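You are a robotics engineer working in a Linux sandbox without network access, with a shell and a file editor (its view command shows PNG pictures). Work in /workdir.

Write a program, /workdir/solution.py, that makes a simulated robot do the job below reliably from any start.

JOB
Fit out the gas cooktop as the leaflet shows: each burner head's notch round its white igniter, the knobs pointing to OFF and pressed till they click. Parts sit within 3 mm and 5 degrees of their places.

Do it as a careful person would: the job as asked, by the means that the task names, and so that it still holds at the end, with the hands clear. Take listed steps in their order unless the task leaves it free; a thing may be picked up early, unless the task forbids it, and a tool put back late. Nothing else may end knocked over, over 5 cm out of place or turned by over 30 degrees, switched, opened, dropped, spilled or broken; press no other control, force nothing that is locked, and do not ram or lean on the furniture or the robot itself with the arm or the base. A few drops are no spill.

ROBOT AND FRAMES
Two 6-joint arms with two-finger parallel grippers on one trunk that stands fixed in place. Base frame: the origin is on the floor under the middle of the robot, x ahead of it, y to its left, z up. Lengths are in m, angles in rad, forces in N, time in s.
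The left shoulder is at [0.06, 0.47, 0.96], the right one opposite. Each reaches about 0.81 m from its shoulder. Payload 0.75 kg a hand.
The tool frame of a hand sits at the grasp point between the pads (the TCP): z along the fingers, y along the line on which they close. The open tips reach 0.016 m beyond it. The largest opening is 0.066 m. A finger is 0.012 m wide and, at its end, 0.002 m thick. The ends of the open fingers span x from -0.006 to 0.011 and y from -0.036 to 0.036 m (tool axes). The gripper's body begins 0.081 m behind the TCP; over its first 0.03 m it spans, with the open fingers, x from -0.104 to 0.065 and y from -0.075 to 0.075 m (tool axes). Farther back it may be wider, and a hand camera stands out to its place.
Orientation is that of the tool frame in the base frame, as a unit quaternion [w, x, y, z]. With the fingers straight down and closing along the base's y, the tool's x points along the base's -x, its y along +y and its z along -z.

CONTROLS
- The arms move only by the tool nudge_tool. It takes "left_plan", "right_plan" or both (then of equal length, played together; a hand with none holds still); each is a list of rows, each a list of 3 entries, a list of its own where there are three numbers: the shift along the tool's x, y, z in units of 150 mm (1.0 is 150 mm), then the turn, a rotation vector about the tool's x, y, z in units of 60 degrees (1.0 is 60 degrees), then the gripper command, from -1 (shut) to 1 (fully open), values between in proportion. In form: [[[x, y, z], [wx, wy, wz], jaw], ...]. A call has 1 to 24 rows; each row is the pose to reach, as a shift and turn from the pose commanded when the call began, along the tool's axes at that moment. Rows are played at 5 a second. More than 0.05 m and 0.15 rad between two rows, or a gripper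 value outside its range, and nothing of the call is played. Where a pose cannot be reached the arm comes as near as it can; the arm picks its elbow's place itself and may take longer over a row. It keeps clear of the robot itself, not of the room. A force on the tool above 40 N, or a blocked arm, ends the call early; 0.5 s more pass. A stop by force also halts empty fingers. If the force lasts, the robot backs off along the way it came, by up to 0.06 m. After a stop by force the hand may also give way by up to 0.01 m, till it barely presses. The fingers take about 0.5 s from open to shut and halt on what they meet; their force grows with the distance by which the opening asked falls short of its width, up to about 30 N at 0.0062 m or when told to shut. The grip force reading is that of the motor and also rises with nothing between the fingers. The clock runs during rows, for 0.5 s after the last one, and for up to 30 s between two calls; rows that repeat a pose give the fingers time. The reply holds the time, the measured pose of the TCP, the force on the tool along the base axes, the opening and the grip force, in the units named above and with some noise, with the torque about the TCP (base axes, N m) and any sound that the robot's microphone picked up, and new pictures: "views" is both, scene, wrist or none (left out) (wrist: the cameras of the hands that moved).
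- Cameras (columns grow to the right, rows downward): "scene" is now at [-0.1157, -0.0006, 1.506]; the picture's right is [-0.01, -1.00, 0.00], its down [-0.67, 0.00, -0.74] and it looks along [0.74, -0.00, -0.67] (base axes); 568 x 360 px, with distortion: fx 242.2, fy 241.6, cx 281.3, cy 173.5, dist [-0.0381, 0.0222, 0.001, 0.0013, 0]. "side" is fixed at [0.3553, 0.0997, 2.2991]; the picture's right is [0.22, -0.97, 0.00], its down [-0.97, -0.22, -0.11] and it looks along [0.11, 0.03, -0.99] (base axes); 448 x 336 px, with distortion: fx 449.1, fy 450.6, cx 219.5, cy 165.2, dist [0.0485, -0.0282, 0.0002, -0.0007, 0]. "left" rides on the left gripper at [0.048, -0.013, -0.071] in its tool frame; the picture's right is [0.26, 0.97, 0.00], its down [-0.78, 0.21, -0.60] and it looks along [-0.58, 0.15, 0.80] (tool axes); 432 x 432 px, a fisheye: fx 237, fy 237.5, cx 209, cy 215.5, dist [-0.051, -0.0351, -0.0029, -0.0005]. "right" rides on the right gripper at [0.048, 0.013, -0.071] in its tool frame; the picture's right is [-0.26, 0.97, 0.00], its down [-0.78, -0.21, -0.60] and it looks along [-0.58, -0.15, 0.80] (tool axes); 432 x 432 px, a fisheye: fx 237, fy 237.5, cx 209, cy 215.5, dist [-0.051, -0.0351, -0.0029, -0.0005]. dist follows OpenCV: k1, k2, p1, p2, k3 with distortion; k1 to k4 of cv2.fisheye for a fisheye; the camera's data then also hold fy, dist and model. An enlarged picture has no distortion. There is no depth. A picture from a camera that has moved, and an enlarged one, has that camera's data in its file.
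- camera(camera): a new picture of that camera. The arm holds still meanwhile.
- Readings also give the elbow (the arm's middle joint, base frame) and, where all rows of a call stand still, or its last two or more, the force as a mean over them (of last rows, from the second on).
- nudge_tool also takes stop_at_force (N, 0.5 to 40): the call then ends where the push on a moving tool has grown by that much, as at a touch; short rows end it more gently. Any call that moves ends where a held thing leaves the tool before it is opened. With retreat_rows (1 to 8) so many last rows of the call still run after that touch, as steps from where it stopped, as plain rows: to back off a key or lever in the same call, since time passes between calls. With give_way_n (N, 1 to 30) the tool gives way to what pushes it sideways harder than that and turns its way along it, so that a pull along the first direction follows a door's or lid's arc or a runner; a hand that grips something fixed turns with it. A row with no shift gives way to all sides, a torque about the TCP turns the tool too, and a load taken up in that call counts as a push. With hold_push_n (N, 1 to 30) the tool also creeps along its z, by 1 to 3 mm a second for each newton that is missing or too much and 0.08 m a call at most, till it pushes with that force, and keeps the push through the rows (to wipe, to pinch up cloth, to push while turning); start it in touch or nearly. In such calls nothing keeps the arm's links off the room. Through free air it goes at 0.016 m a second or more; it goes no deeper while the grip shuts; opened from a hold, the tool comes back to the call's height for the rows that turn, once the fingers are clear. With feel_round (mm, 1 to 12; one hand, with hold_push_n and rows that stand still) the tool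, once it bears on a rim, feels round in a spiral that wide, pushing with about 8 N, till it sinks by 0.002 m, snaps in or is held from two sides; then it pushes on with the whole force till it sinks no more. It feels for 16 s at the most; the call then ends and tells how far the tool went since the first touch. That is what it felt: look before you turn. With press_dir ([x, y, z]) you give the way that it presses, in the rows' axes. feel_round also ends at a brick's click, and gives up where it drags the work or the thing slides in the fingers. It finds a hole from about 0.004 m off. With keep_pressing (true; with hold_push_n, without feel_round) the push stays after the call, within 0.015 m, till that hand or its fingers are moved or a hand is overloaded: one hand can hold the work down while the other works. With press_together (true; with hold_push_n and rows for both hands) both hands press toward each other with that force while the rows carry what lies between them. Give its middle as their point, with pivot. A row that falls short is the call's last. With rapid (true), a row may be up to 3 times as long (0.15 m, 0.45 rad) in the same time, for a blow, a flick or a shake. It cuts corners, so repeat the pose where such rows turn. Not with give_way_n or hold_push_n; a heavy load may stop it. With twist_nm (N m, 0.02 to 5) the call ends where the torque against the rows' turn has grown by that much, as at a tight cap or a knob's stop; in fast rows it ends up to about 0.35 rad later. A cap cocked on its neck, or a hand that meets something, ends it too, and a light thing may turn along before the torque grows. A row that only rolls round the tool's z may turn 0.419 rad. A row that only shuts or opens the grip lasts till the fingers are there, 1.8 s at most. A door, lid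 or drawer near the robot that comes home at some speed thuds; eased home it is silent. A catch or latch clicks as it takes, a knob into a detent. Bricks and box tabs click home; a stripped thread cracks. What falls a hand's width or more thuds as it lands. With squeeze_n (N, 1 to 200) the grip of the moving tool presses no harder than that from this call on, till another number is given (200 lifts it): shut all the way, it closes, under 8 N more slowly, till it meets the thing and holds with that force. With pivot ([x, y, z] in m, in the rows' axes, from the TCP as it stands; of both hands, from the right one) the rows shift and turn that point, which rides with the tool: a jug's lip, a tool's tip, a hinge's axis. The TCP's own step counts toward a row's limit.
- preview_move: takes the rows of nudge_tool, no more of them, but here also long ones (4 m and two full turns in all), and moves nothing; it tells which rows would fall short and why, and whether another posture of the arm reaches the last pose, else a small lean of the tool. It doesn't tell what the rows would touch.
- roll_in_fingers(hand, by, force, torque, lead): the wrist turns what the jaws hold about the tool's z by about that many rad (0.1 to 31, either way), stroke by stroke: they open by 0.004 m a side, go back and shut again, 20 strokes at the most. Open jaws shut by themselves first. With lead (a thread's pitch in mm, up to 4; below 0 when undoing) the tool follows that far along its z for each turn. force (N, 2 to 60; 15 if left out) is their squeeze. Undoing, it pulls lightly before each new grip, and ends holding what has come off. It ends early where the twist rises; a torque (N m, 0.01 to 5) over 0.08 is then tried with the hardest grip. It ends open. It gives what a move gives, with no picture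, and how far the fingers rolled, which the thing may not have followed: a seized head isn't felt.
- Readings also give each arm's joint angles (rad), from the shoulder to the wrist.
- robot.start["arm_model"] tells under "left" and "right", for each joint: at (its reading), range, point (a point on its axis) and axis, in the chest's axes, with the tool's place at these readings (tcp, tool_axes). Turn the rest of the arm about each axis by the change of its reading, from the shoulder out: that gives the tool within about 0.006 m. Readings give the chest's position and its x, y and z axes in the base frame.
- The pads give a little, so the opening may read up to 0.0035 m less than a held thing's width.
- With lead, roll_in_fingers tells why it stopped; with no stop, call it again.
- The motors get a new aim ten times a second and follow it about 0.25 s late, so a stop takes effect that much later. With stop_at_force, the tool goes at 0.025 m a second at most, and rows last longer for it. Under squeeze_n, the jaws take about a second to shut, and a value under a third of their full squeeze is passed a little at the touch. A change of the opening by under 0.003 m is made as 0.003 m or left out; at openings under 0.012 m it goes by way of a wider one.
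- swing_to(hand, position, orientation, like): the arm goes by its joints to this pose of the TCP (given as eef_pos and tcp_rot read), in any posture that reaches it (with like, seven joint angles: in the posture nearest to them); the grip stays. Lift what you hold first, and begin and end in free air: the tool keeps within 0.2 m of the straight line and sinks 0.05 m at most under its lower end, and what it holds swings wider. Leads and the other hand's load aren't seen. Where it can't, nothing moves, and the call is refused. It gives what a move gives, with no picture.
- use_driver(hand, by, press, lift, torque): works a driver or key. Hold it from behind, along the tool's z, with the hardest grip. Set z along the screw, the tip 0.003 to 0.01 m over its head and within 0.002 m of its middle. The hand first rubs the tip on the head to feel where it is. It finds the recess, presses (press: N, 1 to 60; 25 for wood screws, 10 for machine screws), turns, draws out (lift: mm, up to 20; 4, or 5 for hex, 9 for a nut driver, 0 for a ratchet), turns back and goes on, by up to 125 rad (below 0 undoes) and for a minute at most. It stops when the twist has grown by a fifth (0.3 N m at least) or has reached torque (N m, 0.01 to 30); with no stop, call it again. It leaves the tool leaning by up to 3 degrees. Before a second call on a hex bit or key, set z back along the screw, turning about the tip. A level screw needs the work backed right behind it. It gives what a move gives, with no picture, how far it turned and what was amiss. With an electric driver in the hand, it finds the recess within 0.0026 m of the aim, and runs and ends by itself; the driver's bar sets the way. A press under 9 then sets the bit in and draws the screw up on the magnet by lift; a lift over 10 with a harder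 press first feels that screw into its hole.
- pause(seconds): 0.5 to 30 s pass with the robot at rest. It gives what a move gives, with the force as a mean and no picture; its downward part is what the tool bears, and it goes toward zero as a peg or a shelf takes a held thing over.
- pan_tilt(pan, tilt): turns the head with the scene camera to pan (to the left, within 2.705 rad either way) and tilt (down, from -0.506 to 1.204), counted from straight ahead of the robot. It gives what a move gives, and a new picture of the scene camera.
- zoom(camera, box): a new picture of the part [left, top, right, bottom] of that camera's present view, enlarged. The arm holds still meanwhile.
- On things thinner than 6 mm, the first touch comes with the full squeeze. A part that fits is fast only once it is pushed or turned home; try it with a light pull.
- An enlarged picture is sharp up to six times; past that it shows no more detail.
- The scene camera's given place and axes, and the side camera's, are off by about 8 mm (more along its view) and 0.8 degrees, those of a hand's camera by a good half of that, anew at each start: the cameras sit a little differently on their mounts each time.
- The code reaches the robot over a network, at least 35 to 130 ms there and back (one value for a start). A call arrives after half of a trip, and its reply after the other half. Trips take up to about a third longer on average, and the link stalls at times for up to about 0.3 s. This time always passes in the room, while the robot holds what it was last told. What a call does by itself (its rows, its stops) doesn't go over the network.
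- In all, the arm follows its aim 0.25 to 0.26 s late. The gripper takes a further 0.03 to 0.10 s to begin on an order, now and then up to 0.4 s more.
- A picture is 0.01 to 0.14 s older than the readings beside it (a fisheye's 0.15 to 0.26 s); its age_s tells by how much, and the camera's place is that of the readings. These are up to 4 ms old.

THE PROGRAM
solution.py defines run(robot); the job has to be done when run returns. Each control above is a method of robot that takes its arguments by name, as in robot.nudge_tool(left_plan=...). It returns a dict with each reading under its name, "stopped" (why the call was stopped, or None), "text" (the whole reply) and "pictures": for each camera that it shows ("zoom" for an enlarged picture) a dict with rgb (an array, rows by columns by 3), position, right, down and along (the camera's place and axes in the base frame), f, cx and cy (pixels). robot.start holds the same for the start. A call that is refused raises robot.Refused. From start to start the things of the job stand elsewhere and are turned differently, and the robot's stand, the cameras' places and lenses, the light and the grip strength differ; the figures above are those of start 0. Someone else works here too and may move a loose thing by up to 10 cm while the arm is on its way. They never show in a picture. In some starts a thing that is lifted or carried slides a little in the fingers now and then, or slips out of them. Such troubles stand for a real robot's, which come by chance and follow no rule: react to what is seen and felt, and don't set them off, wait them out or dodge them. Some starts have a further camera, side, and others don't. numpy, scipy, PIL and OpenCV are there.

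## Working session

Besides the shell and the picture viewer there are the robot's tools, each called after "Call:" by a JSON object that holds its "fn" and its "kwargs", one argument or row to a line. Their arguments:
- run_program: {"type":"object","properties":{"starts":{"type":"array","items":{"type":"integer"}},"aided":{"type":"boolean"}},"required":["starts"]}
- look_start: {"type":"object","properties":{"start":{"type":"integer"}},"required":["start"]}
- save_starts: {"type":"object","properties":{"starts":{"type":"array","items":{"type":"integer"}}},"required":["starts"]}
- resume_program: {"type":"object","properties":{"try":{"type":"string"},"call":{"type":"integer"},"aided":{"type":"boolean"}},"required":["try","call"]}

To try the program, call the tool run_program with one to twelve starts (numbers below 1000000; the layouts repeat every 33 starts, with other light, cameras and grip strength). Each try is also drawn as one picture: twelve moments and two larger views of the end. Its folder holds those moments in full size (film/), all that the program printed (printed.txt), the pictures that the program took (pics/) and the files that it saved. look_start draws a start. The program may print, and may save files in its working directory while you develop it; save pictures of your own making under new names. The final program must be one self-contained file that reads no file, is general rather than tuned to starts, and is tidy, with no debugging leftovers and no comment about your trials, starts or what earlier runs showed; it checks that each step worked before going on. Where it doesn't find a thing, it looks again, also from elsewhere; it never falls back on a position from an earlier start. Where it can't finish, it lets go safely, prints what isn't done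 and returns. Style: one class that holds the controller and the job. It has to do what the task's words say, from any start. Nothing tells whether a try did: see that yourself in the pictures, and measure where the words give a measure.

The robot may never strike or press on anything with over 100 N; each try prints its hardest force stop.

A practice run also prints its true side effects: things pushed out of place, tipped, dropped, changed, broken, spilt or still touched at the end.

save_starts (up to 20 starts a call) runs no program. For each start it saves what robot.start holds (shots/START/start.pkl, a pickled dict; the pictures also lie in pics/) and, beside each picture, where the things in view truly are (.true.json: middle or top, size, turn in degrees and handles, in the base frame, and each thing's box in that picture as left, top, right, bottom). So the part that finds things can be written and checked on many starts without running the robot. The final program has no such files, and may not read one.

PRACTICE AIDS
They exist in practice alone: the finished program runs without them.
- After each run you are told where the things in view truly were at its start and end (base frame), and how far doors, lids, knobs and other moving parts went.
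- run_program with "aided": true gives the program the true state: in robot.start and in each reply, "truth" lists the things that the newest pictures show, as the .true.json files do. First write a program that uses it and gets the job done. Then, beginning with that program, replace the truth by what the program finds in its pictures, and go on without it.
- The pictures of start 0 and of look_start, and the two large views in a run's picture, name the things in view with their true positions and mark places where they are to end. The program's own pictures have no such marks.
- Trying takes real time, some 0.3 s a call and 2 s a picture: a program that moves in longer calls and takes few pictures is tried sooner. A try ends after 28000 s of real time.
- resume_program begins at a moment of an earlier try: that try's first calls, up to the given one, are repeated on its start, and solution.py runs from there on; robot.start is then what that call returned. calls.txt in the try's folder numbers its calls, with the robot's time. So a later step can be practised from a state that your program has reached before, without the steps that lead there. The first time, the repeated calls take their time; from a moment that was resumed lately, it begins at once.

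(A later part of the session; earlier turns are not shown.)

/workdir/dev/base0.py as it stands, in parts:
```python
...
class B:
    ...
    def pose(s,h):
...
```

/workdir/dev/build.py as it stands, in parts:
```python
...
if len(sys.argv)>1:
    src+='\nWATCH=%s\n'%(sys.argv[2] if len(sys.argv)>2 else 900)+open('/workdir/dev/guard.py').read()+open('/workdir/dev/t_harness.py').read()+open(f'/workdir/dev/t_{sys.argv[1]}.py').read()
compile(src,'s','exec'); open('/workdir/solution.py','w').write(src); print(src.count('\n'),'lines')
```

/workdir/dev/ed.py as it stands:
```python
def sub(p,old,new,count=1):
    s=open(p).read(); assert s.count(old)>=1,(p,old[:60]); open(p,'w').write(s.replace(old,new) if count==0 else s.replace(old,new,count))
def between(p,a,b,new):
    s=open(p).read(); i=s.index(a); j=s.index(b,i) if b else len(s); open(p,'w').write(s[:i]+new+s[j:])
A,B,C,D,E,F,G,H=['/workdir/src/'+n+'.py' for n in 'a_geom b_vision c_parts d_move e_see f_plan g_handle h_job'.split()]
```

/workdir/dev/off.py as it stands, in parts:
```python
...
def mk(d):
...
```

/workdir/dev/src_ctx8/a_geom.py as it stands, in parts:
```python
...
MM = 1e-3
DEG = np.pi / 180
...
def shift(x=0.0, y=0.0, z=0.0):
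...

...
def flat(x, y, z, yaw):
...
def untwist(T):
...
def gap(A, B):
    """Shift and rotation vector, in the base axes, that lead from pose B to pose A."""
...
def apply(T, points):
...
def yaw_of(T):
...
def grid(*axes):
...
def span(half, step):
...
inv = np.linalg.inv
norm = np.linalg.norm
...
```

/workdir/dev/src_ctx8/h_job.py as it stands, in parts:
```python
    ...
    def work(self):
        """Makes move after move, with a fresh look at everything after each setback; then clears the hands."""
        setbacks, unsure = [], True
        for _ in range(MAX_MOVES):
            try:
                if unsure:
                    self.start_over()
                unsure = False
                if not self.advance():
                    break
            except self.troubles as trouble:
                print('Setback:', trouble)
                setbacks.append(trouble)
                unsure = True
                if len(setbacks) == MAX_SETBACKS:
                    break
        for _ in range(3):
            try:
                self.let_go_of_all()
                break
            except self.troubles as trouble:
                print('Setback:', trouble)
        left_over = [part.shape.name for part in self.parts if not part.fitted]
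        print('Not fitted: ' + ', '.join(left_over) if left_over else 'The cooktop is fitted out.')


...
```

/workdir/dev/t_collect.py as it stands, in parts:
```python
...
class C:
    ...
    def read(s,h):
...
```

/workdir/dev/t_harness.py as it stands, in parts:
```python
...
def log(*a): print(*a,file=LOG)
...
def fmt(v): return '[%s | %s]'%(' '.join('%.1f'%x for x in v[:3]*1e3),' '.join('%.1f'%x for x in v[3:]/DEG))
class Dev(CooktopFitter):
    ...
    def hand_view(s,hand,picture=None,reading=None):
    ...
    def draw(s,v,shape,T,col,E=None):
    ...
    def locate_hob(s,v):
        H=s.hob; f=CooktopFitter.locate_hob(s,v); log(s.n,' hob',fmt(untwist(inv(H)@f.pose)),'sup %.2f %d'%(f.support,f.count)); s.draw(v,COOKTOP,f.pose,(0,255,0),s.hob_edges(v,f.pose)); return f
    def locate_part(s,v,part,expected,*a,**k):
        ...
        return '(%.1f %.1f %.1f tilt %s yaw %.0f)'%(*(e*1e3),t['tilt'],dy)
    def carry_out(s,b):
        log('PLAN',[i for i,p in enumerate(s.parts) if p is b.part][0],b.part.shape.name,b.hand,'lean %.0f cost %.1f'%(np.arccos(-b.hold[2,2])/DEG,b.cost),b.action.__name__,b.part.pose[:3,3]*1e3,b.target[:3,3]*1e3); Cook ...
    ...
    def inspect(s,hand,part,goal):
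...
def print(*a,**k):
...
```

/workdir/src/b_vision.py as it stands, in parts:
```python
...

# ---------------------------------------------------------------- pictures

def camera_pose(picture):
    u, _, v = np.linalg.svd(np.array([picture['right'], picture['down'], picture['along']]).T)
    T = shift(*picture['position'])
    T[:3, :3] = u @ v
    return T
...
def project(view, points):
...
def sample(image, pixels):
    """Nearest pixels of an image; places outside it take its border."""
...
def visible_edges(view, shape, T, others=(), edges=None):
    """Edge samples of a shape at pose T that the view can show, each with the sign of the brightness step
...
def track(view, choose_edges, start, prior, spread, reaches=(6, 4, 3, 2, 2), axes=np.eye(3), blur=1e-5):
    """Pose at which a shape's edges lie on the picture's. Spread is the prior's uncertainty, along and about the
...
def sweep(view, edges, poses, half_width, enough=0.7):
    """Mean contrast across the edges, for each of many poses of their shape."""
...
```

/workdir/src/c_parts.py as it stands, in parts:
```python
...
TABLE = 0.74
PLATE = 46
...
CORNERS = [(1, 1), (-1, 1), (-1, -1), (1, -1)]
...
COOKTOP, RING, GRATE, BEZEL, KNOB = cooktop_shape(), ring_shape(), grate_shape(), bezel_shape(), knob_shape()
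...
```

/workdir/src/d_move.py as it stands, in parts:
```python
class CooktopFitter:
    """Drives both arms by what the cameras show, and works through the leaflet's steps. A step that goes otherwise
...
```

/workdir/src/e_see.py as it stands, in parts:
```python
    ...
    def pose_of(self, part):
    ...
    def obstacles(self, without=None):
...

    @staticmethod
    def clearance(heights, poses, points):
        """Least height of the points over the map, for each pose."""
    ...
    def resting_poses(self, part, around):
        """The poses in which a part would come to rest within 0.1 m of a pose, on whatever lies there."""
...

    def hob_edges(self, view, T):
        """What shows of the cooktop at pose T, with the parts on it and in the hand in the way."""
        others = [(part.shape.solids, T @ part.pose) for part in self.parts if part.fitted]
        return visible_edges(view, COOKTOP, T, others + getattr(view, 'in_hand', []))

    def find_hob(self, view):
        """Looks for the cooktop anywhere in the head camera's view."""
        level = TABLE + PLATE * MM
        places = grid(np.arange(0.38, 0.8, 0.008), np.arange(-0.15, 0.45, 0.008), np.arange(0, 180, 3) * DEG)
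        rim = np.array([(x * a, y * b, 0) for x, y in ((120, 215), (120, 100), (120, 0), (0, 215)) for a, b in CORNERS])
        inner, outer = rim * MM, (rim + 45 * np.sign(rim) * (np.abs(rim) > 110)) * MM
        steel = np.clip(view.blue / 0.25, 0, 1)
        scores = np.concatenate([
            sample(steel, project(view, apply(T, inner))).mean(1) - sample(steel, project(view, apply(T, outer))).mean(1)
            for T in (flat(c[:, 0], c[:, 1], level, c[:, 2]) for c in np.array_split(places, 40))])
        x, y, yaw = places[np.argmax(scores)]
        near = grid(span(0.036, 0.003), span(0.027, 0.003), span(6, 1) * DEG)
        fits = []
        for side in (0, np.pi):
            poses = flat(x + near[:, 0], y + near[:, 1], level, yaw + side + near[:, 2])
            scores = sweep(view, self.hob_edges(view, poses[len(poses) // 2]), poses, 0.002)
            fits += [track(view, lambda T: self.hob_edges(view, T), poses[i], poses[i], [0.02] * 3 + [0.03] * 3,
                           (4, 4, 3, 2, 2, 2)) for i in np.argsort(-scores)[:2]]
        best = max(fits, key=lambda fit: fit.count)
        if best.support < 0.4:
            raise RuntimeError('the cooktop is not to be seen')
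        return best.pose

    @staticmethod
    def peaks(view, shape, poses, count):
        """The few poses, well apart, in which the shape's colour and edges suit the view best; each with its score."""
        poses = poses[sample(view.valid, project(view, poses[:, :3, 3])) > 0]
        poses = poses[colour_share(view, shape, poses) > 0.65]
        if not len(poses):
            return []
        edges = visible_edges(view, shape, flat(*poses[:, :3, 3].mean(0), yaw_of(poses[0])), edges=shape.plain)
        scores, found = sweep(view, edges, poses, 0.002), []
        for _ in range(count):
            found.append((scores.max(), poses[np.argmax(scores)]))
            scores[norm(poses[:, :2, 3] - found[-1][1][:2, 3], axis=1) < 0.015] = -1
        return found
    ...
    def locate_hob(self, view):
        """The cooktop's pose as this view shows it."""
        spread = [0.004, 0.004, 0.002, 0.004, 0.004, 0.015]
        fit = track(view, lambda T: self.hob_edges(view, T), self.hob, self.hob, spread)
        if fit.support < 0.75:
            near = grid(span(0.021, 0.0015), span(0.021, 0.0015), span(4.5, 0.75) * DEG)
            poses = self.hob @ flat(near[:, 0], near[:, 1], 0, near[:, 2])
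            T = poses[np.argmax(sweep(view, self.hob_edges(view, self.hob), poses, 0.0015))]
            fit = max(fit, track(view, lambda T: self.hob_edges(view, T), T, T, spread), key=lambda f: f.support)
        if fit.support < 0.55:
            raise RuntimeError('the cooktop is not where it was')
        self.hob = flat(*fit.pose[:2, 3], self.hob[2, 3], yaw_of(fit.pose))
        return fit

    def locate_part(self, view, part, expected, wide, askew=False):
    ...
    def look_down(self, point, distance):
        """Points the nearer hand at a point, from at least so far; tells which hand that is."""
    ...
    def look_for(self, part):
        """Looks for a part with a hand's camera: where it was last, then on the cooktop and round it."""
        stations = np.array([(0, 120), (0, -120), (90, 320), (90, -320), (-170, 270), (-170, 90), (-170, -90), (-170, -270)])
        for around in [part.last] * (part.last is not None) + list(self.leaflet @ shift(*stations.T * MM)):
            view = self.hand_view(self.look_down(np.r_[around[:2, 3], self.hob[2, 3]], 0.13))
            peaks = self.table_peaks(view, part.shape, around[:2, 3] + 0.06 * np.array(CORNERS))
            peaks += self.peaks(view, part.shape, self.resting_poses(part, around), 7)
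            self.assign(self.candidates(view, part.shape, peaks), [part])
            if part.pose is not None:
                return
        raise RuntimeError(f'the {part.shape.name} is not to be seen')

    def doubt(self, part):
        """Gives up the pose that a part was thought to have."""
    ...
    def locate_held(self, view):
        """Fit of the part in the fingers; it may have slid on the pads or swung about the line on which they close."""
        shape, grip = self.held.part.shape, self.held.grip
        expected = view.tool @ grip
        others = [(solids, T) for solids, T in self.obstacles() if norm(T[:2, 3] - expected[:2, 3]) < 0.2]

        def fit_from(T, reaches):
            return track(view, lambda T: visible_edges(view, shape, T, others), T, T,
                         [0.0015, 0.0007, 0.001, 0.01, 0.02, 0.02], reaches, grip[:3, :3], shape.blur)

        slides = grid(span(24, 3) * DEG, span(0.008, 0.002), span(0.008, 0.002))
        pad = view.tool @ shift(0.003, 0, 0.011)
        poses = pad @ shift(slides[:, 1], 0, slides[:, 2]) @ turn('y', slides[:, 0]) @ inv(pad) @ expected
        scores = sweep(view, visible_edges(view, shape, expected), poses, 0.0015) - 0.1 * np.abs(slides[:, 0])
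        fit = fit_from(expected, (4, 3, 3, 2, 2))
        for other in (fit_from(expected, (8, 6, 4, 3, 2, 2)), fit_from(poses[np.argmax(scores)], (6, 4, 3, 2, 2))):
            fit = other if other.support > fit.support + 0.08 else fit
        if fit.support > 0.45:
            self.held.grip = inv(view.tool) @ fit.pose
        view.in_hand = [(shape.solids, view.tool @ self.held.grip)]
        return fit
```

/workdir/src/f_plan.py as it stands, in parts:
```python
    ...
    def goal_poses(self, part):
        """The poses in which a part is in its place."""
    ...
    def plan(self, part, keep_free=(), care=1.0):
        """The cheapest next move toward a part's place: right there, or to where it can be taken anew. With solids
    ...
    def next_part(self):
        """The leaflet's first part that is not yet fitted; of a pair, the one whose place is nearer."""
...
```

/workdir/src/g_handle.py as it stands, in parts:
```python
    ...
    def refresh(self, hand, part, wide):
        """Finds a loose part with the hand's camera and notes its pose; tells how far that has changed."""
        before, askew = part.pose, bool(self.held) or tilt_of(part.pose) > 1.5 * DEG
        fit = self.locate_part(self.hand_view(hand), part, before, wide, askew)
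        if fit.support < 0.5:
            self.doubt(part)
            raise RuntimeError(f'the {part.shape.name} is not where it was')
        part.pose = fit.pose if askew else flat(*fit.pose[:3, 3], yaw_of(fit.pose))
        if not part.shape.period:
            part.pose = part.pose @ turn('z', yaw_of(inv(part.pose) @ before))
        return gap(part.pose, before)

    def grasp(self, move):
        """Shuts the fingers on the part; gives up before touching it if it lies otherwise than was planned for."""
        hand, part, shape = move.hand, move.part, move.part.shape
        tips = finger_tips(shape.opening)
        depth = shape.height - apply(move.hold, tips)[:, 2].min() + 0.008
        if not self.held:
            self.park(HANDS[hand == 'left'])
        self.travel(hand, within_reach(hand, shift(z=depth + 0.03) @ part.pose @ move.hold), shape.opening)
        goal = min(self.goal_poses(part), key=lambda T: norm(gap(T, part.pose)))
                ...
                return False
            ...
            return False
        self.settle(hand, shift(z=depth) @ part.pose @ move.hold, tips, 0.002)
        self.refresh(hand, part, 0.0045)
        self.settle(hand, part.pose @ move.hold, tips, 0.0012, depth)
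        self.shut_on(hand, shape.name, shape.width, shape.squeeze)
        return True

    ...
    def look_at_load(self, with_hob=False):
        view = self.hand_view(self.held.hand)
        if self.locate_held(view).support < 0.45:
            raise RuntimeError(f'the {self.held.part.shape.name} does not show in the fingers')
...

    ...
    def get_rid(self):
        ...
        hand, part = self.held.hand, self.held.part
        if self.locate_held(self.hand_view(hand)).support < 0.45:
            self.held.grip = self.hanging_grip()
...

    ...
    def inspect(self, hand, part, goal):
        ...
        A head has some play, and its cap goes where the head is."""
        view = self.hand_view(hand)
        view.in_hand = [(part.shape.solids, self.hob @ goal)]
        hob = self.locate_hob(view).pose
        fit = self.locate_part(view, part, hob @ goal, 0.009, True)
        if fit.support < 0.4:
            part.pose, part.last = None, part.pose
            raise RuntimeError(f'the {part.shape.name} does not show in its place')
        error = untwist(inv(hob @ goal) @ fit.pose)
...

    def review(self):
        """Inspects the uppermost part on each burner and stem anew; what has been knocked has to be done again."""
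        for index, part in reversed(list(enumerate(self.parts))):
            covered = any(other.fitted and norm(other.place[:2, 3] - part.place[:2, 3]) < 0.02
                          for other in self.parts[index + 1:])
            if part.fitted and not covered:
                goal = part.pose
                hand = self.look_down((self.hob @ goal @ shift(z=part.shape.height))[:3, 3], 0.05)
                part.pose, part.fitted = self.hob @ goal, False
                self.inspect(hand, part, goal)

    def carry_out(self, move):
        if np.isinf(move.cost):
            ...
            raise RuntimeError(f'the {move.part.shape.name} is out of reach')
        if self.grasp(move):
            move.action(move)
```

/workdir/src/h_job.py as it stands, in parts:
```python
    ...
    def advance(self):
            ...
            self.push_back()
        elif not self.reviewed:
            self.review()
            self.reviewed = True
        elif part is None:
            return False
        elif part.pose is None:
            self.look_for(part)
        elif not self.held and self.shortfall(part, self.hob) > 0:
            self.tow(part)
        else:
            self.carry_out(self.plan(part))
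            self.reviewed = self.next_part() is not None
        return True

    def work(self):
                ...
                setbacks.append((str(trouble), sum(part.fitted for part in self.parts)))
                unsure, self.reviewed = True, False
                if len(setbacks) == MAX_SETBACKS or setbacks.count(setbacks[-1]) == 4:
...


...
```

```bash
cd /workdir; cp -r src dev/src_ctx9
cat > /tmp/e1.py <<'EOF'
exec(open('/workdir/dev/ed.py').read())
between(E,'    def hob_edges(self, view, T):','    @staticmethod\n    def peaks(','''    def hob_edges(self, view, T):
        """What shows of the cooktop at pose T, with the parts on it and in the hand in the way."""
        others = [(solids, T @ inv(self.hob) @ pose) for solids, pose in self.obstacles()[1:]
                  if pose[2, 3] > self.hob[2, 3] - 0.01]
        return visible_edges(view, COOKTOP, T, others + getattr(view, 'in_hand', []))

    def hob_guesses(self, view):
        """Poses in which to look for the cooktop: where it was, then wherever a plate of its size shows."""
        if self.hob is not None:
            yield [inv(self.scene_fix) @ self.hob]
        level = TABLE + PLATE * MM
        places = grid(np.arange(0.38, 0.8, 0.008), np.arange(-0.15, 0.45, 0.008), np.arange(0, 180, 3) * DEG)
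        rim = np.array([(x * a, y * b, 0) for x, y in ((120, 215), (120, 100), (120, 0), (0, 215)) for a, b in CORNERS])
        inner, outer = rim * MM, (rim + 45 * np.sign(rim) * (np.abs(rim) > 110)) * MM
        steel = np.clip(view.blue / 0.25, 0, 1)
        scores = np.concatenate([
            sample(steel, project(view, apply(T, inner))).mean(1) - sample(steel, project(view, apply(T, outer))).mean(1)
            for T in (flat(c[:, 0], c[:, 1], level, c[:, 2]) for c in np.array_split(places, 40))])
        near = grid(span(0.036, 0.003), span(0.027, 0.003), span(6, 1) * DEG)
        for _ in range(8):
            x, y, yaw = place = places[np.argmax(scores)]
            scores[(np.abs(places - place) < [0.035, 0.028, 7 * DEG]).all(1)] = -1
            sides = [flat(x + near[:, 0], y + near[:, 1], level, yaw + side + near[:, 2]) for side in (0, np.pi)]
            yield [poses[i] for poses in sides for i in
                   np.argsort(-sweep(view, self.hob_edges(view, poses[len(poses) // 2]), poses, 0.002))[:2]]

    def find_hob(self, view):
        """The cooktop's pose in the head camera's view."""
        fits = []
        for guesses in self.hob_guesses(view):
            fits += [track(view, lambda T: self.hob_edges(view, T), T, T, [0.02] * 3 + [0.03] * 3, (4, 4, 3, 2, 2, 2))
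                     for T in guesses]
            best = max(fits, key=lambda fit: fit.count)
            if best.support > 0.8:
                break
        if best.support < 0.55:
            raise RuntimeError('the cooktop is not to be seen')
        return best.pose

''')
sub(E,'''        """The cooktop's pose as this view shows it."""
        spread = [0.004, 0.004, 0.002, 0.004, 0.004, 0.015]
''','''        """The cooktop's pose as this view shows it; if too little of it is in sight, the pose known so far."""
        if len(self.hob_edges(view, self.hob)) < 30:
            return self.hob
        spread = [0.004, 0.004, 0.002, 0.004, 0.004, 0.015]
''')
sub(E,'''        if fit.support < 0.55:
            raise RuntimeError('the cooktop is not where it was')
        self.hob = flat(*fit.pose[:2, 3], self.hob[2, 3], yaw_of(fit.pose))
        return fit
''','''        if fit.support < 0.5:
            raise RuntimeError('the cooktop is not where it was')
        self.hob = flat(*fit.pose[:2, 3], self.hob[2, 3], yaw_of(fit.pose))
        return fit.pose
''')
sub(E,'''            peaks += self.peaks(view, part.shape, self.resting_poses(part, around), 7)
''','''            peaks += self.peaks(view, part.shape, self.resting_poses(part, around), 7)
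            peaks += [(1.0, T) for _, T in self.peaks(view, part.shape, self.goal_poses(part), 1)]
''')
sub(G,"hob = self.locate_hob(view).pose","hob = self.locate_hob(view)")
between(G,'    def review(self):','    def carry_out(','''    def review(self):
        """Inspects the uppermost part on each burner and stem anew; what has been knocked has to be done again."""
        known = [part for part in self.parts if part.pose is not None]
        spots = np.array([self.pose_of(part)[:2, 3] for part in known])
        for index, part in enumerate(known):
            if part.fitted and (norm(spots[index + 1:] - spots[index], axis=1) > 0.03).all():
                goal = part.pose
                hand = self.look_down((self.hob @ goal @ shift(z=part.shape.height))[:3, 3], 0.05)
                self.inspect(hand, part, goal)
        self.reviewed = True

''')
sub(G,'''        view = self.hand_view(hand)
        view.in_hand = [(part.shape.solids, self.hob @ goal)]
        hob = self.locate_hob(view)
        fit = self.locate_part(view, part, hob @ goal, 0.009, True)
        if fit.support < 0.4:
            part.pose, part.last = None, part.pose
''','''        view = self.hand_view(hand)
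        hob = self.locate_hob(view)
        fit = self.locate_part(view, part, hob @ goal, 0.009, True)
        if fit.support < 0.4:
            part.pose, part.last, part.fitted = None, self.pose_of(part), False
''')
sub(G,'''        if self.grasp(move):
            move.action(move)
''','''        if self.grasp(move):
            move.action(move)
            self.reviewed = self.next_part() is not None
''')
sub(G,'''        self.refresh(hand, part, 0.0045)
''','''        self.refresh(hand, part, 0.0045)
        self.reviewed = False
''')
sub(H,'''        elif not self.reviewed:
            self.review()
            self.reviewed = True
        elif part is None:
            return False
        elif part.pose is None:
            self.look_for(part)
''','''        elif part is not None and part.pose is None:
            self.look_for(part)
        elif not self.reviewed:
            self.review()
        elif part is None:
            return False
''')
sub(H,'''            self.carry_out(self.plan(part))
            self.reviewed = self.next_part() is not None
''','''            self.carry_out(self.plan(part))
''')
sub(H,"unsure, self.reviewed = True, False","unsure = True")
sub('/workdir/dev/t_harness.py',"""H=s.hob; f=CooktopFitter.locate_hob(s,v); log(s.n,' hob',fmt(untwist(inv(H)@f.pose)),'sup %.2f %d'%(f.support,f.count)); s.draw(v,COOKTOP,f.pose,(0,255,0),s.hob_edges(v,f.pose)); return f""",
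"""H=s.hob; T=CooktopFitter.locate_hob(s,v); f=track(v,lambda T:s.hob_edges(v,T),T,T,[1e-4]*6,(2,)); log(s.n,' hob',fmt(untwist(inv(H)@T)),'sup %.2f %d'%(f.support,f.count)); s.draw(v,COOKTOP,T,(0,255,0),s.hob_edges(v,T)); return T""")
EOF
python3 /tmp/e1.py
cat > /tmp/v4.py <<'EOF'
exec(open('/workdir/dev/off.py').read())
import itertools
fs=sorted(glob.glob('runs/03[6-9]*/scene_*.pkl')+glob.glob('runs/04*/scene_*.pkl'))
fs=[f for f in fs if 'start11/scene_2' not in f or '209' in f]
T0=time.time(); out=[]
for f in fs:
    v,d=pickle.load(open(f,'rb')); c=mk(d)
    if c.hob is None: continue
    tr=[t for t in d['reading'].get('truth') or [] if t['name']=='gas cooktop']
    K=inv(c.scene_fix)@c.hob
    fit=track(v, lambda T: c.hob_edges(v, T), K, K, [0.02] * 3 + [0.03] * 3, (4, 4, 3, 2, 2, 2))
    out.append(round(fit.support,2))
    if fit.support<0.8:
        t0=time.time()
        try: T=c.find_hob(v)
        except RuntimeError as e: print(f,e); continue
        f2=track(v, lambda T: c.hob_edges(v, T), T, T, [0.02] * 3 + [0.03] * 3, (2, 2))
        print(f,'known %.2f'%fit.support,'found %.2f %d'%(f2.support,f2.count),fmt(gap(T,K)),'%.1fs'%(time.time()-t0),flush=True)
print(sorted(out))
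EOF
timeout 500 python3 /tmp/v4.py
```

```text
runs/036_start1/scene_245.pkl known 0.21 found 0.85 330 [-7.6 4.1 0.0 | 0.0 -0.1 -1.8] 1.0s
runs/036_start1/scene_425.pkl known 0.65 found 0.65 199 [0.2 0.0 0.2 | -0.0 -0.0 0.2] 2.9s
runs/036_start16/scene_136.pkl known 0.10 found 0.99 406 [-41.6 24.0 -0.4 | -0.1 -0.0 7.5] 0.8s
runs/036_start16/scene_300.pkl known 0.13 found 1.00 409 [-30.0 8.0 -0.3 | -0.1 -0.1 6.6] 0.8s
runs/036_start16/scene_327.pkl known 0.07 found 0.99 407 [-37.7 16.7 -0.5 | -0.0 -0.1 4.4] 0.8s
runs/036_start16/scene_456.pkl known 0.75 found 0.75 229 [-0.4 0.6 0.2 | -0.1 0.0 -0.0] 3.0s
runs/036_start16/scene_460.pkl known 0.75 found 0.75 229 [0.0 0.0 0.1 | 0.0 -0.0 0.0] 2.9s
runs/036_start16/scene_464.pkl known 0.75 found 0.75 230 [0.0 0.0 0.0 | 0.0 -0.0 -0.0] 2.9s
runs/036_start16/scene_468.pkl known 0.75 found 0.75 229 [-0.0 -0.0 0.0 | 0.0 0.0 0.0] 2.9s
runs/036_start5/scene_339.pkl known 0.09 found 0.89 338 [-31.5 19.3 0.3 | 0.1 0.0 -6.7] 0.8s
runs/036_start5/scene_596.pkl known 0.15 found 0.65 189 [55.9 -27.2 -0.1 | -0.2 -0.1 12.8] 2.8s
runs/036_start5/scene_600.pkl known 0.66 found 0.66 191 [-0.2 -0.0 0.2 | -0.0 -0.0 0.0] 2.8s
runs/036_start5/scene_69.pkl known 0.10 found 0.99 403 [-42.8 25.8 -0.6 | 0.1 0.0 -9.3] 0.8s
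runs/036_start7/scene_253.pkl known 0.15 found 0.84 319 [-18.5 9.4 -0.2 | 0.0 -0.1 -4.2] 0.8s
runs/036_start7/scene_315.pkl known 0.71 found 0.71 238 [0.4 -0.1 0.1 | -0.0 -0.0 0.2] 2.8s
runs/036_start7/scene_319.pkl known 0.71 found 0.71 235 [-0.0 -0.0 0.1 | -0.0 -0.0 0.0] 2.9s
runs/036_start7/scene_323.pkl known 0.70 found 0.70 235 [-0.0 -0.0 0.1 | -0.0 -0.0 0.0] 2.9s
runs/036_start7/scene_327.pkl known 0.70 found 0.70 235 [-0.0 -0.0 0.0 | 0.0 0.0 -0.0] 2.8s
runs/036_start7/scene_331.pkl known 0.71 found 0.71 236 [0.0 0.0 -0.0 | -0.0 0.0 -0.0] 2.9s
runs/037_start12/scene_244.pkl known 0.18 found 0.85 323 [-22.1 11.0 0.1 | -0.0 -0.1 -5.0] 0.8s
runs/037_start12/scene_309.pkl known 0.73 found 0.74 246 [-0.3 -0.8 0.1 | -0.0 -0.0 0.1] 3.0s
runs/037_start12/scene_341.pkl known 0.74 found 0.74 249 [-0.1 -0.0 0.1 | -0.0 0.0 -0.0] 3.0s
runs/037_start12/scene_350.pkl known 0.74 found 0.74 248 [0.0 0.0 -0.0 | -0.0 -0.0 0.0] 2.9s
runs/037_start12/scene_354.pkl known 0.76 found 0.76 255 [-0.0 0.0 0.0 | -0.0 -0.0 0.0] 3.1s
runs/037_start12/scene_358.pkl known 0.76 found 0.76 253 [-0.0 -0.0 0.0 | 0.0 -0.0 -0.0] 3.0s
runs/037_start12/scene_362.pkl known 0.76 found 0.76 253 [-0.0 0.0 0.0 | -0.0 0.0 0.0] 3.0s
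runs/037_start12/scene_366.pkl known 0.76 found 0.76 254 [0.0 0.0 -0.0 | 0.0 0.0 0.0] 2.9s
runs/037_start12/scene_370.pkl known 0.76 found 0.76 254 [0.0 -0.0 0.0 | 0.0 -0.0 0.0] 3.0s
runs/037_start12/scene_374.pkl known 0.75 found 0.75 252 [-0.0 -0.0 0.0 | -0.0 0.0 -0.0] 2.9s
runs/037_start12/scene_378.pkl known 0.76 found 0.76 253 [0.0 0.0 -0.0 | -0.0 -0.0 -0.0] 2.9s
runs/037_start12/scene_382.pkl known 0.76 found 0.75 252 [-0.0 0.0 0.0 | 0.0 -0.0 0.0] 3.0s
runs/037_start12/scene_386.pkl known 0.76 found 0.76 253 [0.0 -0.0 -0.0 | 0.0 0.0 -0.0] 3.0s
runs/037_start12/scene_390.pkl known 0.76 found 0.76 254 [-0.0 -0.0 0.0 | -0.0 0.0 0.0] 3.1s
runs/037_start12/scene_394.pkl known 0.76 found 0.76 254 [0.0 0.0 -0.0 | 0.0 -0.0 -0.0] 3.0s
runs/037_start17/scene_101.pkl known 0.08 found 0.98 400 [-38.5 24.6 -0.8 | 0.1 -0.2 -9.0] 0.8s
runs/037_start3/scene_230.pkl known 0.13 found 0.87 335 [-26.1 16.8 0.1 | 0.1 -0.1 -6.5] 0.8s
runs/037_start3/scene_408.pkl known 0.69 found 0.69 213 [-0.9 -0.4 0.4 | -0.1 -0.1 -0.1] 3.1s
runs/037_start4/scene_188.pkl known 0.13 found 0.97 396 [-43.0 17.7 -0.3 | 0.0 -0.0 1.5] 0.8s
runs/037_start4/scene_402.pkl known 0.68 found 0.68 195 [1.1 -0.0 -0.8 | 0.2 0.1 -0.3] 3.0s
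runs/037_start4/scene_412.pkl known 0.66 found 0.66 188 [0.8 -0.2 0.6 | -0.1 0.1 -0.3] 3.0s
runs/037_start4/scene_416.pkl known 0.66 found 0.66 189 [-0.3 -0.2 0.4 | -0.0 0.0 -0.0] 3.0s
runs/037_start7/scene_243.pkl known 0.15 found 0.86 329 [-18.3 9.2 -0.1 | 0.0 -0.1 -4.2] 0.8s
runs/037_start7/scene_427.pkl known 0.71 found 0.71 208 [0.2 0.0 0.1 | -0.1 -0.1 0.3] 3.0s
runs/039_start4/scene_403.pkl known 0.20 found 0.68 194 [20.7 -9.2 -0.4 | 0.2 0.0 -5.0] 3.1s
runs/039_start4/scene_407.pkl known 0.68 found 0.68 195 [-0.1 -0.0 0.1 | -0.0 0.0 -0.0] 3.0s
runs/040_start10/scene_399.pkl known 0.18 found 0.85 323 [-15.0 8.5 0.0 | 0.1 -0.1 -3.7] 0.8s
runs/040_start10/scene_607.pkl known 0.70 found 0.70 206 [-0.6 0.9 0.3 | -0.1 -0.1 0.1] 3.0s
runs/040_start6/scene_549.pkl known 0.71 found 0.71 213 [-0.3 0.3 0.2 | 0.1 -0.1 -0.1] 3.1s
runs/040_start8/scene_363.pkl known 0.79 found 0.79 296 [1.6 0.8 0.2 | 0.0 -0.0 -0.0] 2.9s
runs/040_start8/scene_443.pkl known 0.70 found 0.70 227 [-0.9 -0.7 0.2 | 0.0 -0.1 0.0] 3.1s
runs/040_start8/scene_550.pkl known 0.68 found 0.68 193 [-0.4 -0.4 0.0 | -0.1 -0.1 0.0] 2.9s
[np.float64(0.07), np.float64(0.08), np.float64(0.09), np.float64(0.1), np.float64(0.1), np.float64(0.13), np.float64(0.13), np.float64(0.13), np.float64(0.15), np.float64(0.15), np.float64(0.15), np.float64(0.18), np.float64(0.18), np.float64(0.2), np.float64(0.21), np.float64(0.65), np.float64(0.66), np.float64(0.66), np.float64(0.66), np.float64(0.68), np.float64(0.68), np.float64(0.68), np.float64(0.69), np.float64(0.7), np.float64(0.7), np.float64(0.7), np.float64(0.7), np.float64(0.71), np.float64(0.71), np.float64(0.71), np.float64(0.71), np.float64(0.71), np.float64(0.73), np.float64(0.74), np.float64(0.74), np.float64(0.75), np.float64(0.75), np.float64(0.75), np.float64(0.75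), np.float64(0.75), np.float64(0.76), np.float64(0.76), np.float64(0.76), np.float64(0.76), np.float64(0.76), np.float64(0.76), np.float64(0.76), np.float64(0.76), np.float64(0.76), np.float64(0.76), np.float64(0.79), np.float64(0.85), np.float64(0.86), np.float64(0.86), np.float64(0.86), np.float64(0.86), np.float64(0.86), np.float64(0.86), np.float64(0.86), np.float64(0.86), np.float64(0.87), np.float64(0.87), np.float64(0.88), np.float64(0.9), np.float64(0.93), np.float64(0.96), np.float64(0.96), np.float64(0.96), np.float64(0.96), np.float64(0.96), np.float64(0.96), np.float64(0.96), np.float64(0.96), np.float64(0.96), np.float64(0.96), np.float64(0.97), np.float64(0.97), np.float64(0.98), np.float64(0.98), np.float64(0.98), np.float64(0.98), np.float64(0.98), np.float64(0.98), np.float64(0.98), np.float64(0.98), np.float64(0.98), np.float64(0.98), np.float64(0.98), np.float64(0.98), np.float64(0.98), np.float64(0.98), np.float64(0.98), np.float64(0.98), np.float64(0.98), np.float64(0.98), np.float64(0.98), np.float64(0.98), np.float64(0.98), np.float64(0.98), np.float64(0.98), np.float64(0.98), np.float64(0.98), np.float64(0.98), np.float64(0.98), np.float64(0.98), np.float64(0.98), np.float64(0.98), np.float64(0.98), np.float64(0.98), np.float64(0.98), np.float64(0.98), np.float64(0.98), np.float64(0.98), np.float64(0.98), np.float64(0.98), np.float64(0.99), np.float64(0.99), np.float64(0.99), np.float64(0.99), np.float64(0.99), np.float64(0.99), np.float64(0.99), np.float64(0.99), np.float64(0.99), np.float64(0.99), np.float64(0.99), np.float64(0.99), np.float64(0.99), np.float64(0.99), np.float64(0.99), np.float64(0.99), np.float64(0.99), np.float64(0.99), np.float64(0.99), np.float64(1.0)]
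```

```bash
cd /workdir; sed -i 's/if best.support < 0.55:/if best.support < 0.5:/' src/e_see.py; cat runs/03[7-9]_start*/log.txt runs/040_start{6,8,10}/log.txt | grep " hob \[" | awk '{print $(NF-1), $NF}' | sort -n | head -20 | tr '\n' ';'; echo; cat runs/03[7-9]_start*/log.txt runs/040_start{6,8,10}/log.txt | grep " hob \[" | awk '{print $NF, $(NF-1)}' | sort -n | head -20 | tr '\n' ';'; echo;  cat runs/03[7-9]_start*/log.txt runs/040_start*/log.txt | grep -E " (held|part) " | sed -E 's/^[0-9]+ +//; s/\[.*\] sup//' | awk '{k=$1; for(i=2;i<=NF;i++){if($i ~ /^[0-9]/){break}; k=k" "$i}; print k, $i}' | sort | awk '{v=$NF; $NF=""; a[$0]=a[$0]" "v; n[$0]++} END{for(k in a){split(a[k],x," "); s=""; for(i=1;i<=14&&i<=n[k];i++) s=s" "x[i]; print k, n[k], ":", s}}'
```

```text
0.58 41;0.63 49;0.64 37;0.64 64;0.65 28;0.65 37;0.65 37;0.66 59;0.67 16;0.67 18;0.67 45;0.67 60;0.68 15;0.68 48;0.69 24;0.70 46;0.70 55;0.70 64;0.70 66;0.71 32;
15 0.68;16 0.67;18 0.67;21 0.95;24 0.69;26 0.75;27 0.87;28 0.65;28 0.83;28 0.99;31 0.95;32 0.71;33 0.76;33 0.91;33 0.94;34 0.76;34 0.79;34 0.96;35 0.74;35 0.76;
part large burner head  59 :  0.00 0.00 0.73 0.76 0.77 0.77 0.77 0.78 0.79 0.80 0.80 0.81 0.82 0.83
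part knob  46 :  0.58 0.62 0.66 0.74 0.74 0.77 0.80 0.80 0.82 0.83 0.83 0.86 0.86 0.86
part drip ring  121 :  0.00 0.05 0.61 0.64 0.65 0.65 0.65 0.65 0.66 0.66 0.66 0.67 0.67 0.68
part small burner cap  42 :  0.54 0.57 0.59 0.61 0.61 0.61 0.66 0.66 0.67 0.67 0.68 0.68 0.69 0.70
part bezel  54 :  0.03 0.30 0.64 0.68 0.70 0.74 0.75 0.76 0.76 0.76 0.77 0.77 0.77 0.77
held  390 :  0.11 0.11 0.12 0.30 0.32 0.53 0.54 0.54 0.56 0.58 0.58 0.59 0.60 0.60
STOP stopped in row  3 :  1 2 7
part grate  105 :  0.06 0.62 0.63 0.67 0.70 0.73 0.74 0.75 0.75 0.76 0.76 0.76 0.77 0.77
TEXT stopped in row  3 :  1 2 7
PRINT Setback: stopped in row  3 :  1 2 7
part large burner cap  42 :  0.00 0.63 0.63 0.64 0.67 0.68 0.69 0.69 0.70 0.71 0.73 0.73 0.74 0.74
part small burner head  46 :  0.00 0.78 0.80 0.82 0.83 0.83 0.84 0.84 0.84 0.85 0.86 0.86 0.87 0.87
```

```bash
cd /workdir; cat > /tmp/e2.py <<'EOF'
exec(open('/workdir/dev/ed.py').read())
sub(G,"        if fit.support < 0.5:\n            self.doubt(part)","        if fit.support < SEEN:\n            self.doubt(part)")
sub(G,"if self.locate_held(view).support < 0.45:","if self.locate_held(view).support < SEEN:")
sub(G,"if self.locate_held(self.hand_view(hand)).support < 0.45:","if self.locate_held(self.hand_view(hand)).support < SEEN:")
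sub(G,"        if fit.support < 0.4:\n","        if fit.support < SEEN:\n")
sub(E,"        if fit.support > 0.45:\n","        if fit.support >= SEEN:\n")
sub('/workdir/src/b_vision.py',"# ---------------------------------------------------------------- pictures\n\n","# ---------------------------------------------------------------- pictures\n\nSEEN = 0.42  # share of a part's edges that has to be found for it to count as there\n\n\n")
EOF
python3 /tmp/e2.py; python3 dev/build.py b 6000; timeout 100 python3 -c "import solution"
```

```text
1812 lines
```

Call:
{"fn": "run_program", "kwargs": {
  "starts": [13,14,15,18,19,49],
  "aided": true
}}

```text
start 13: the program ran to its end; ended at 873 s after 550 calls; force stops 0; side effects: none; picture: runs/041_start13/film.png
truly, at the start (base frame, m): gas cooktop middle [0.566, 0.153, 0.777], turned -90.0 degrees; drip ring middle [0.41, 0.517, 0.747], turned -64.0 degrees; large burner head middle [0.36, -0.036, 0.752], turned 5.0 degrees; large burner cap middle [0.375, 0.272, 0.747], turned -90.0 degrees; burner grate middle [0.741, 0.528, 0.765], turned 148.0 degrees; knob bezel middle [0.359, 0.342, 0.744], turned -179.0 degrees; drip ring middle [0.403, -0.236, 0.747], turned -92.0 degrees; small burner head middle [0.552, 0.525, 0.752], turned -157.0 degrees; small burner cap middle [0.523, -0.16, 0.747], turned -80.0 degrees; burner grate middle [0.704, -0.187, 0.765], turned 177.0 degrees; knob bezel middle [0.528, -0.343, 0.744], turned 15.0 degrees; control knob middle [0.36, 0.162, 0.752], turned -150.0 degrees; control knob middle [0.394, 0.069, 0.752], turned 97.0 degrees
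truly, at the end (base frame, m): gas cooktop middle [0.542, 0.168, 0.777], turned -96.0 degrees; drip ring middle [0.584, 0.282, 0.793], turned -58.0 degrees; large burner head middle [0.583, 0.282, 0.804], turned -96.0 degrees; large burner cap middle [0.582, 0.282, 0.817], turned 177.0 degrees; burner grate middle [0.582, 0.281, 0.811], turned -6.0 degrees; knob bezel middle [0.448, 0.223, 0.79], turned 174.0 degrees; drip ring middle [0.559, 0.048, 0.793], turned -170.0 degrees; small burner head middle [0.559, 0.047, 0.804], turned -97.0 degrees; small burner cap middle [0.559, 0.047, 0.817], turned -130.0 degrees; burner grate middle [0.557, 0.048, 0.811], turned -6.0 degrees; knob bezel middle [0.439, 0.133, 0.79], turned 54.0 degrees; control knob middle [0.438, 0.133, 0.807], turned -96.0 degrees; control knob middle [0.448, 0.223, 0.807], turned -96.0 degrees
['the large burner cap is not where it was', 'the knob does not go on its stem', 'The cooktop is fitted out.']

start 14: the program ran to its end; ended at 793 s after 518 calls; force stops 0; side effects: none; picture: runs/041_start14/film.png
truly, at the start (base frame, m): gas cooktop middle [0.62, 0.21, 0.777], turned -90.0 degrees; drip ring middle [0.456, 0.693, 0.747], turned -139.0 degrees; large burner head middle [0.402, -0.05, 0.752], turned 139.0 degrees; large burner cap middle [0.43, 0.317, 0.747], turned -89.0 degrees; burner grate middle [0.662, 0.576, 0.765], turned -7.0 degrees; knob bezel middle [0.515, 0.526, 0.744], turned -70.0 degrees; drip ring middle [0.483, -0.218, 0.747], turned -83.0 degrees; small burner head middle [0.403, 0.425, 0.752], turned 177.0 degrees; small burner cap middle [0.417, 0.045, 0.747], turned 82.0 degrees; burner grate middle [0.685, -0.193, 0.765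], turned -69.0 degrees; knob bezel middle [0.527, -0.079, 0.744], turned 84.0 degrees; control knob middle [0.394, 0.24, 0.752], turned -55.0 degrees; control knob middle [0.435, 0.127, 0.752], turned 18.0 degrees
truly, at the end (base frame, m): gas cooktop middle [0.594, 0.223, 0.777], turned -96.0 degrees; drip ring middle [0.635, 0.337, 0.793], turned 137.0 degrees; large burner head middle [0.634, 0.337, 0.804], turned -95.0 degrees; large burner cap middle [0.634, 0.336, 0.817], turned 162.0 degrees; burner grate middle [0.634, 0.338, 0.811], turned -6.0 degrees; knob bezel middle [0.499, 0.278, 0.79], turned -150.0 degrees; drip ring middle [0.61, 0.102, 0.793], turned -12.0 degrees; small burner head middle [0.609, 0.102, 0.804], turned -100.0 degrees; small burner cap middle [0.61, 0.102, 0.817], turned 46.0 degrees; burner grate middle [0.609, 0.104, 0.811], turned -6.0 degrees; knob bezel middle [0.49, 0.188, 0.79], turned 80.0 degrees; control knob middle [0.489, 0.189, 0.807], turned -96.0 degrees; control knob middle [0.499, 0.278, 0.807], turned -95.0 degrees
['the drip ring is not where it was', 'The cooktop is fitted out.']

start 15: the program ran to its end; ended at 686 s after 460 calls; force stops 0; side effects: none; picture: runs/041_start15/film.png
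truly, at the start (base frame, m): gas cooktop middle [0.587, 0.202, 0.777], turned -94.0 degrees; drip ring middle [0.422, 0.698, 0.747], turned -5.0 degrees; large burner head middle [0.363, -0.035, 0.752], turned -124.0 degrees; large burner cap middle [0.371, 0.28, 0.747], turned -57.0 degrees; burner grate middle [0.636, 0.587, 0.765], turned 148.0 degrees; knob bezel middle [0.386, 0.382, 0.744], turned 20.0 degrees; drip ring middle [0.458, -0.353, 0.747], turned -137.0 degrees; small burner head middle [0.421, 0.499, 0.752], turned 161.0 degrees; small burner cap middle [0.391, 0.13, 0.747], turned 88.0 degrees; burner grate middle [0.698, -0.193, 0.765], turned -14.0 degrees; knob bezel middle [0.478, -0.175, 0.744], turned 139.0 degrees; control knob middle [0.374, 0.196, 0.752], turned 173.0 degrees; control knob middle [0.369, 0.062, 0.752], turned -9.0 degrees
truly, at the end (base frame, m): gas cooktop middle [0.578, 0.206, 0.777], turned -96.0 degrees; drip ring middle [0.616, 0.32, 0.793], turned -12.0 degrees; large burner head middle [0.617, 0.321, 0.804], turned -96.0 degrees; large burner cap middle [0.617, 0.32, 0.817], turned -168.0 degrees; burner grate middle [0.619, 0.32, 0.811], turned 174.0 degrees; knob bezel middle [0.484, 0.261, 0.79], turned 11.0 degrees; drip ring middle [0.596, 0.085, 0.793], turned -42.0 degrees; small burner head middle [0.595, 0.086, 0.804], turned -95.0 degrees; small burner cap middle [0.595, 0.087, 0.817], turned 22.0 degrees; burner grate middle [0.595, 0.087, 0.811], turned 174.0 degrees; knob bezel middle [0.475, 0.171, 0.79], turned -167.0 degrees; control knob middle [0.483, 0.261, 0.807], turned -96.0 degrees; control knob middle [0.475, 0.171, 0.807], turned -95.0 degrees
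['the small burner cap does not show in the fingers', 'The cooktop is fitted out.']

start 18: the program ran to its end; ended at 861 s after 546 calls; force stops 0; side effects: none; picture: runs/041_start18/film.png
truly, at the start (base frame, m): gas cooktop middle [0.601, 0.121, 0.777], turned -90.0 degrees; drip ring middle [0.494, 0.568, 0.747], turned 89.0 degrees; large burner head middle [0.417, -0.042, 0.752], turned 6.0 degrees; large burner cap middle [0.4, 0.309, 0.747], turned 41.0 degrees; burner grate middle [0.73, 0.519, 0.765], turned -86.0 degrees; knob bezel middle [0.382, 0.462, 0.744], turned -7.0 degrees; drip ring middle [0.401, -0.25, 0.747], turned 0.0 degrees; small burner head middle [0.593, 0.448, 0.752], turned 160.0 degrees; small burner cap middle [0.37, 0.04, 0.747], turned -63.0 degrees; burner grate middle [0.596, -0.251, 0.765], turned 144.0 degrees; knob bezel middle [0.379, -0.14, 0.744], turned -89.0 degrees; control knob middle [0.396, 0.195, 0.752], turned 169.0 degrees; control knob middle [0.377, 0.131, 0.752], turned 39.0 degrees
truly, at the end (base frame, m): gas cooktop middle [0.589, 0.131, 0.777], turned -92.0 degrees; drip ring middle [0.622, 0.248, 0.793], turned 10.0 degrees; large burner head middle [0.621, 0.247, 0.804], turned -93.0 degrees; large burner cap middle [0.622, 0.247, 0.817], turned -67.0 degrees; burner grate middle [0.621, 0.247, 0.811], turned -93.0 degrees; knob bezel middle [0.49, 0.181, 0.79], turned -23.0 degrees; drip ring middle [0.612, 0.013, 0.793], turned 108.0 degrees; small burner head middle [0.611, 0.012, 0.804], turned -93.0 degrees; small burner cap middle [0.611, 0.013, 0.817], turned -95.0 degrees; burner grate middle [0.61, 0.013, 0.811], turned -2.0 degrees; knob bezel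 middle [0.486, 0.091, 0.79], turned 13.0 degrees; control knob middle [0.491, 0.18, 0.807], turned -91.0 degrees; control knob middle [0.487, 0.09, 0.807], turned -92.0 degrees
['the knob does not go on its stem', 'The cooktop is fitted out.']

start 19: the program ran to its end; ended at 765 s after 477 calls; force stops 0; side effects: none; picture: runs/041_start19/film.png
truly, at the start (base frame, m): gas cooktop middle [0.603, 0.177, 0.777], turned -88.0 degrees; drip ring middle [0.352, 0.603, 0.747], turned -17.0 degrees; large burner head middle [0.357, -0.031, 0.752], turned 14.0 degrees; large burner cap middle [0.375, 0.272, 0.747], turned -90.0 degrees; burner grate middle [0.6, 0.569, 0.765], turned 146.0 degrees; knob bezel middle [0.43, 0.454, 0.744], turned -78.0 degrees; drip ring middle [0.416, -0.286, 0.747], turned -112.0 degrees; small burner head middle [0.387, 0.369, 0.752], turned 156.0 degrees; small burner cap middle [0.359, 0.046, 0.747], turned -92.0 degrees; burner grate middle [0.693, -0.248, 0.765], turned -5.0 degrees; knob bezel middle [0.354, -0.157, 0.744], turned -26.0 degrees; control knob middle [0.349, 0.201, 0.752], turned -72.0 degrees; control knob middle [0.417, 0.137, 0.752], turned -82.0 degrees
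truly, at the end (base frame, m): gas cooktop middle [0.569, 0.195, 0.777], turned -96.0 degrees; drip ring middle [0.611, 0.308, 0.793], turned 1.0 degrees; large burner head middle [0.61, 0.309, 0.804], turned -97.0 degrees; large burner cap middle [0.609, 0.309, 0.817], turned 26.0 degrees; burner grate middle [0.611, 0.308, 0.811], turned 83.0 degrees; knob bezel middle [0.475, 0.251, 0.79], turned -99.0 degrees; drip ring middle [0.585, 0.074, 0.793], turned 169.0 degrees; small burner head middle [0.584, 0.074, 0.804], turned -97.0 degrees; small burner cap middle [0.584, 0.074, 0.817], turned -8.0 degrees; burner grate middle [0.583, 0.074, 0.811], turned 173.0 degrees; knob bezel middle [0.465, 0.161, 0.79], turned 54.0 degrees; control knob middle [0.464, 0.161, 0.807], turned -96.0 degrees; control knob middle [0.475, 0.251, 0.807], turned -96.0 degrees
['the fingers missed the large burner head', 'the large burner cap is not where it was', 'The cooktop is fitted out.']

start 49: the program ran to its end; ended at 1074 s after 581 calls; force stops 0; side effects: none; picture: runs/041_start49/film.png
truly, at the start (base frame, m): gas cooktop middle [0.632, 0.104, 0.777], turned 96.0 degrees; drip ring middle [0.516, 0.622, 0.747], turned -52.0 degrees; large burner head middle [0.398, -0.106, 0.752], turned 0.0 degrees; large burner cap middle [0.416, 0.231, 0.747], turned -82.0 degrees; burner grate middle [0.785, 0.496, 0.765], turned 120.0 degrees; knob bezel middle [0.412, 0.356, 0.744], turned 148.0 degrees; drip ring middle [0.47, -0.331, 0.747], turned -95.0 degrees; small burner head middle [0.598, 0.455, 0.752], turned -157.0 degrees; small burner cap middle [0.424, 0.012, 0.747], turned -88.0 degrees; burner grate middle [0.726, -0.305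, 0.765], turned -137.0 degrees; knob bezel middle [0.398, -0.205, 0.744], turned -90.0 degrees; control knob middle [0.401, 0.139, 0.752], turned 149.0 degrees; control knob middle [0.425, 0.076, 0.752], turned 20.0 degrees
truly, at the end (base frame, m): gas cooktop middle [0.527, 0.143, 0.777], turned 116.0 degrees; drip ring middle [0.49, 0.265, 0.81], turned -14.0 degrees; large burner head middle [0.553, 0.025, 0.804], turned 115.0 degrees; large burner cap middle [0.553, 0.025, 0.817], turned 170.0 degrees; burner grate middle [0.665, 0.45, 0.765], turned 132.0 degrees; knob bezel middle [0.521, 0.511, 0.744], turned -151.0 degrees; drip ring middle [0.554, 0.026, 0.793], turned 21.0 degrees; small burner head middle [0.507, 0.257, 0.8], turned 177.0 degrees; small burner cap middle [0.429, 0.247, 0.809], turned -65.0 degrees; burner grate middle [0.726, -0.305, 0.765], turned -137.0 degrees; knob bezel middle [0.398, -0.205, 0.744], turned -90.0 degrees; control knob middle [0.491, 0.58, 0.752], turned -135.0 degrees; control knob middle [0.461, 0.48, 0.752], turned -116.0 degrees
['the grate does not show in the fingers', 'the small burner cap does not show in its place', 'the small burner head does not show in its place', 'the small burner head does not show in its place', 'the drip ring does not show in its place', 'the drip ring is not to be seen', 'the drip ring is not to be seen', 'the drip ring is not to be seen', 'the drip ring is not to be seen', 'Not fitted: drip ring, small burner head, small burner cap, ']
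```

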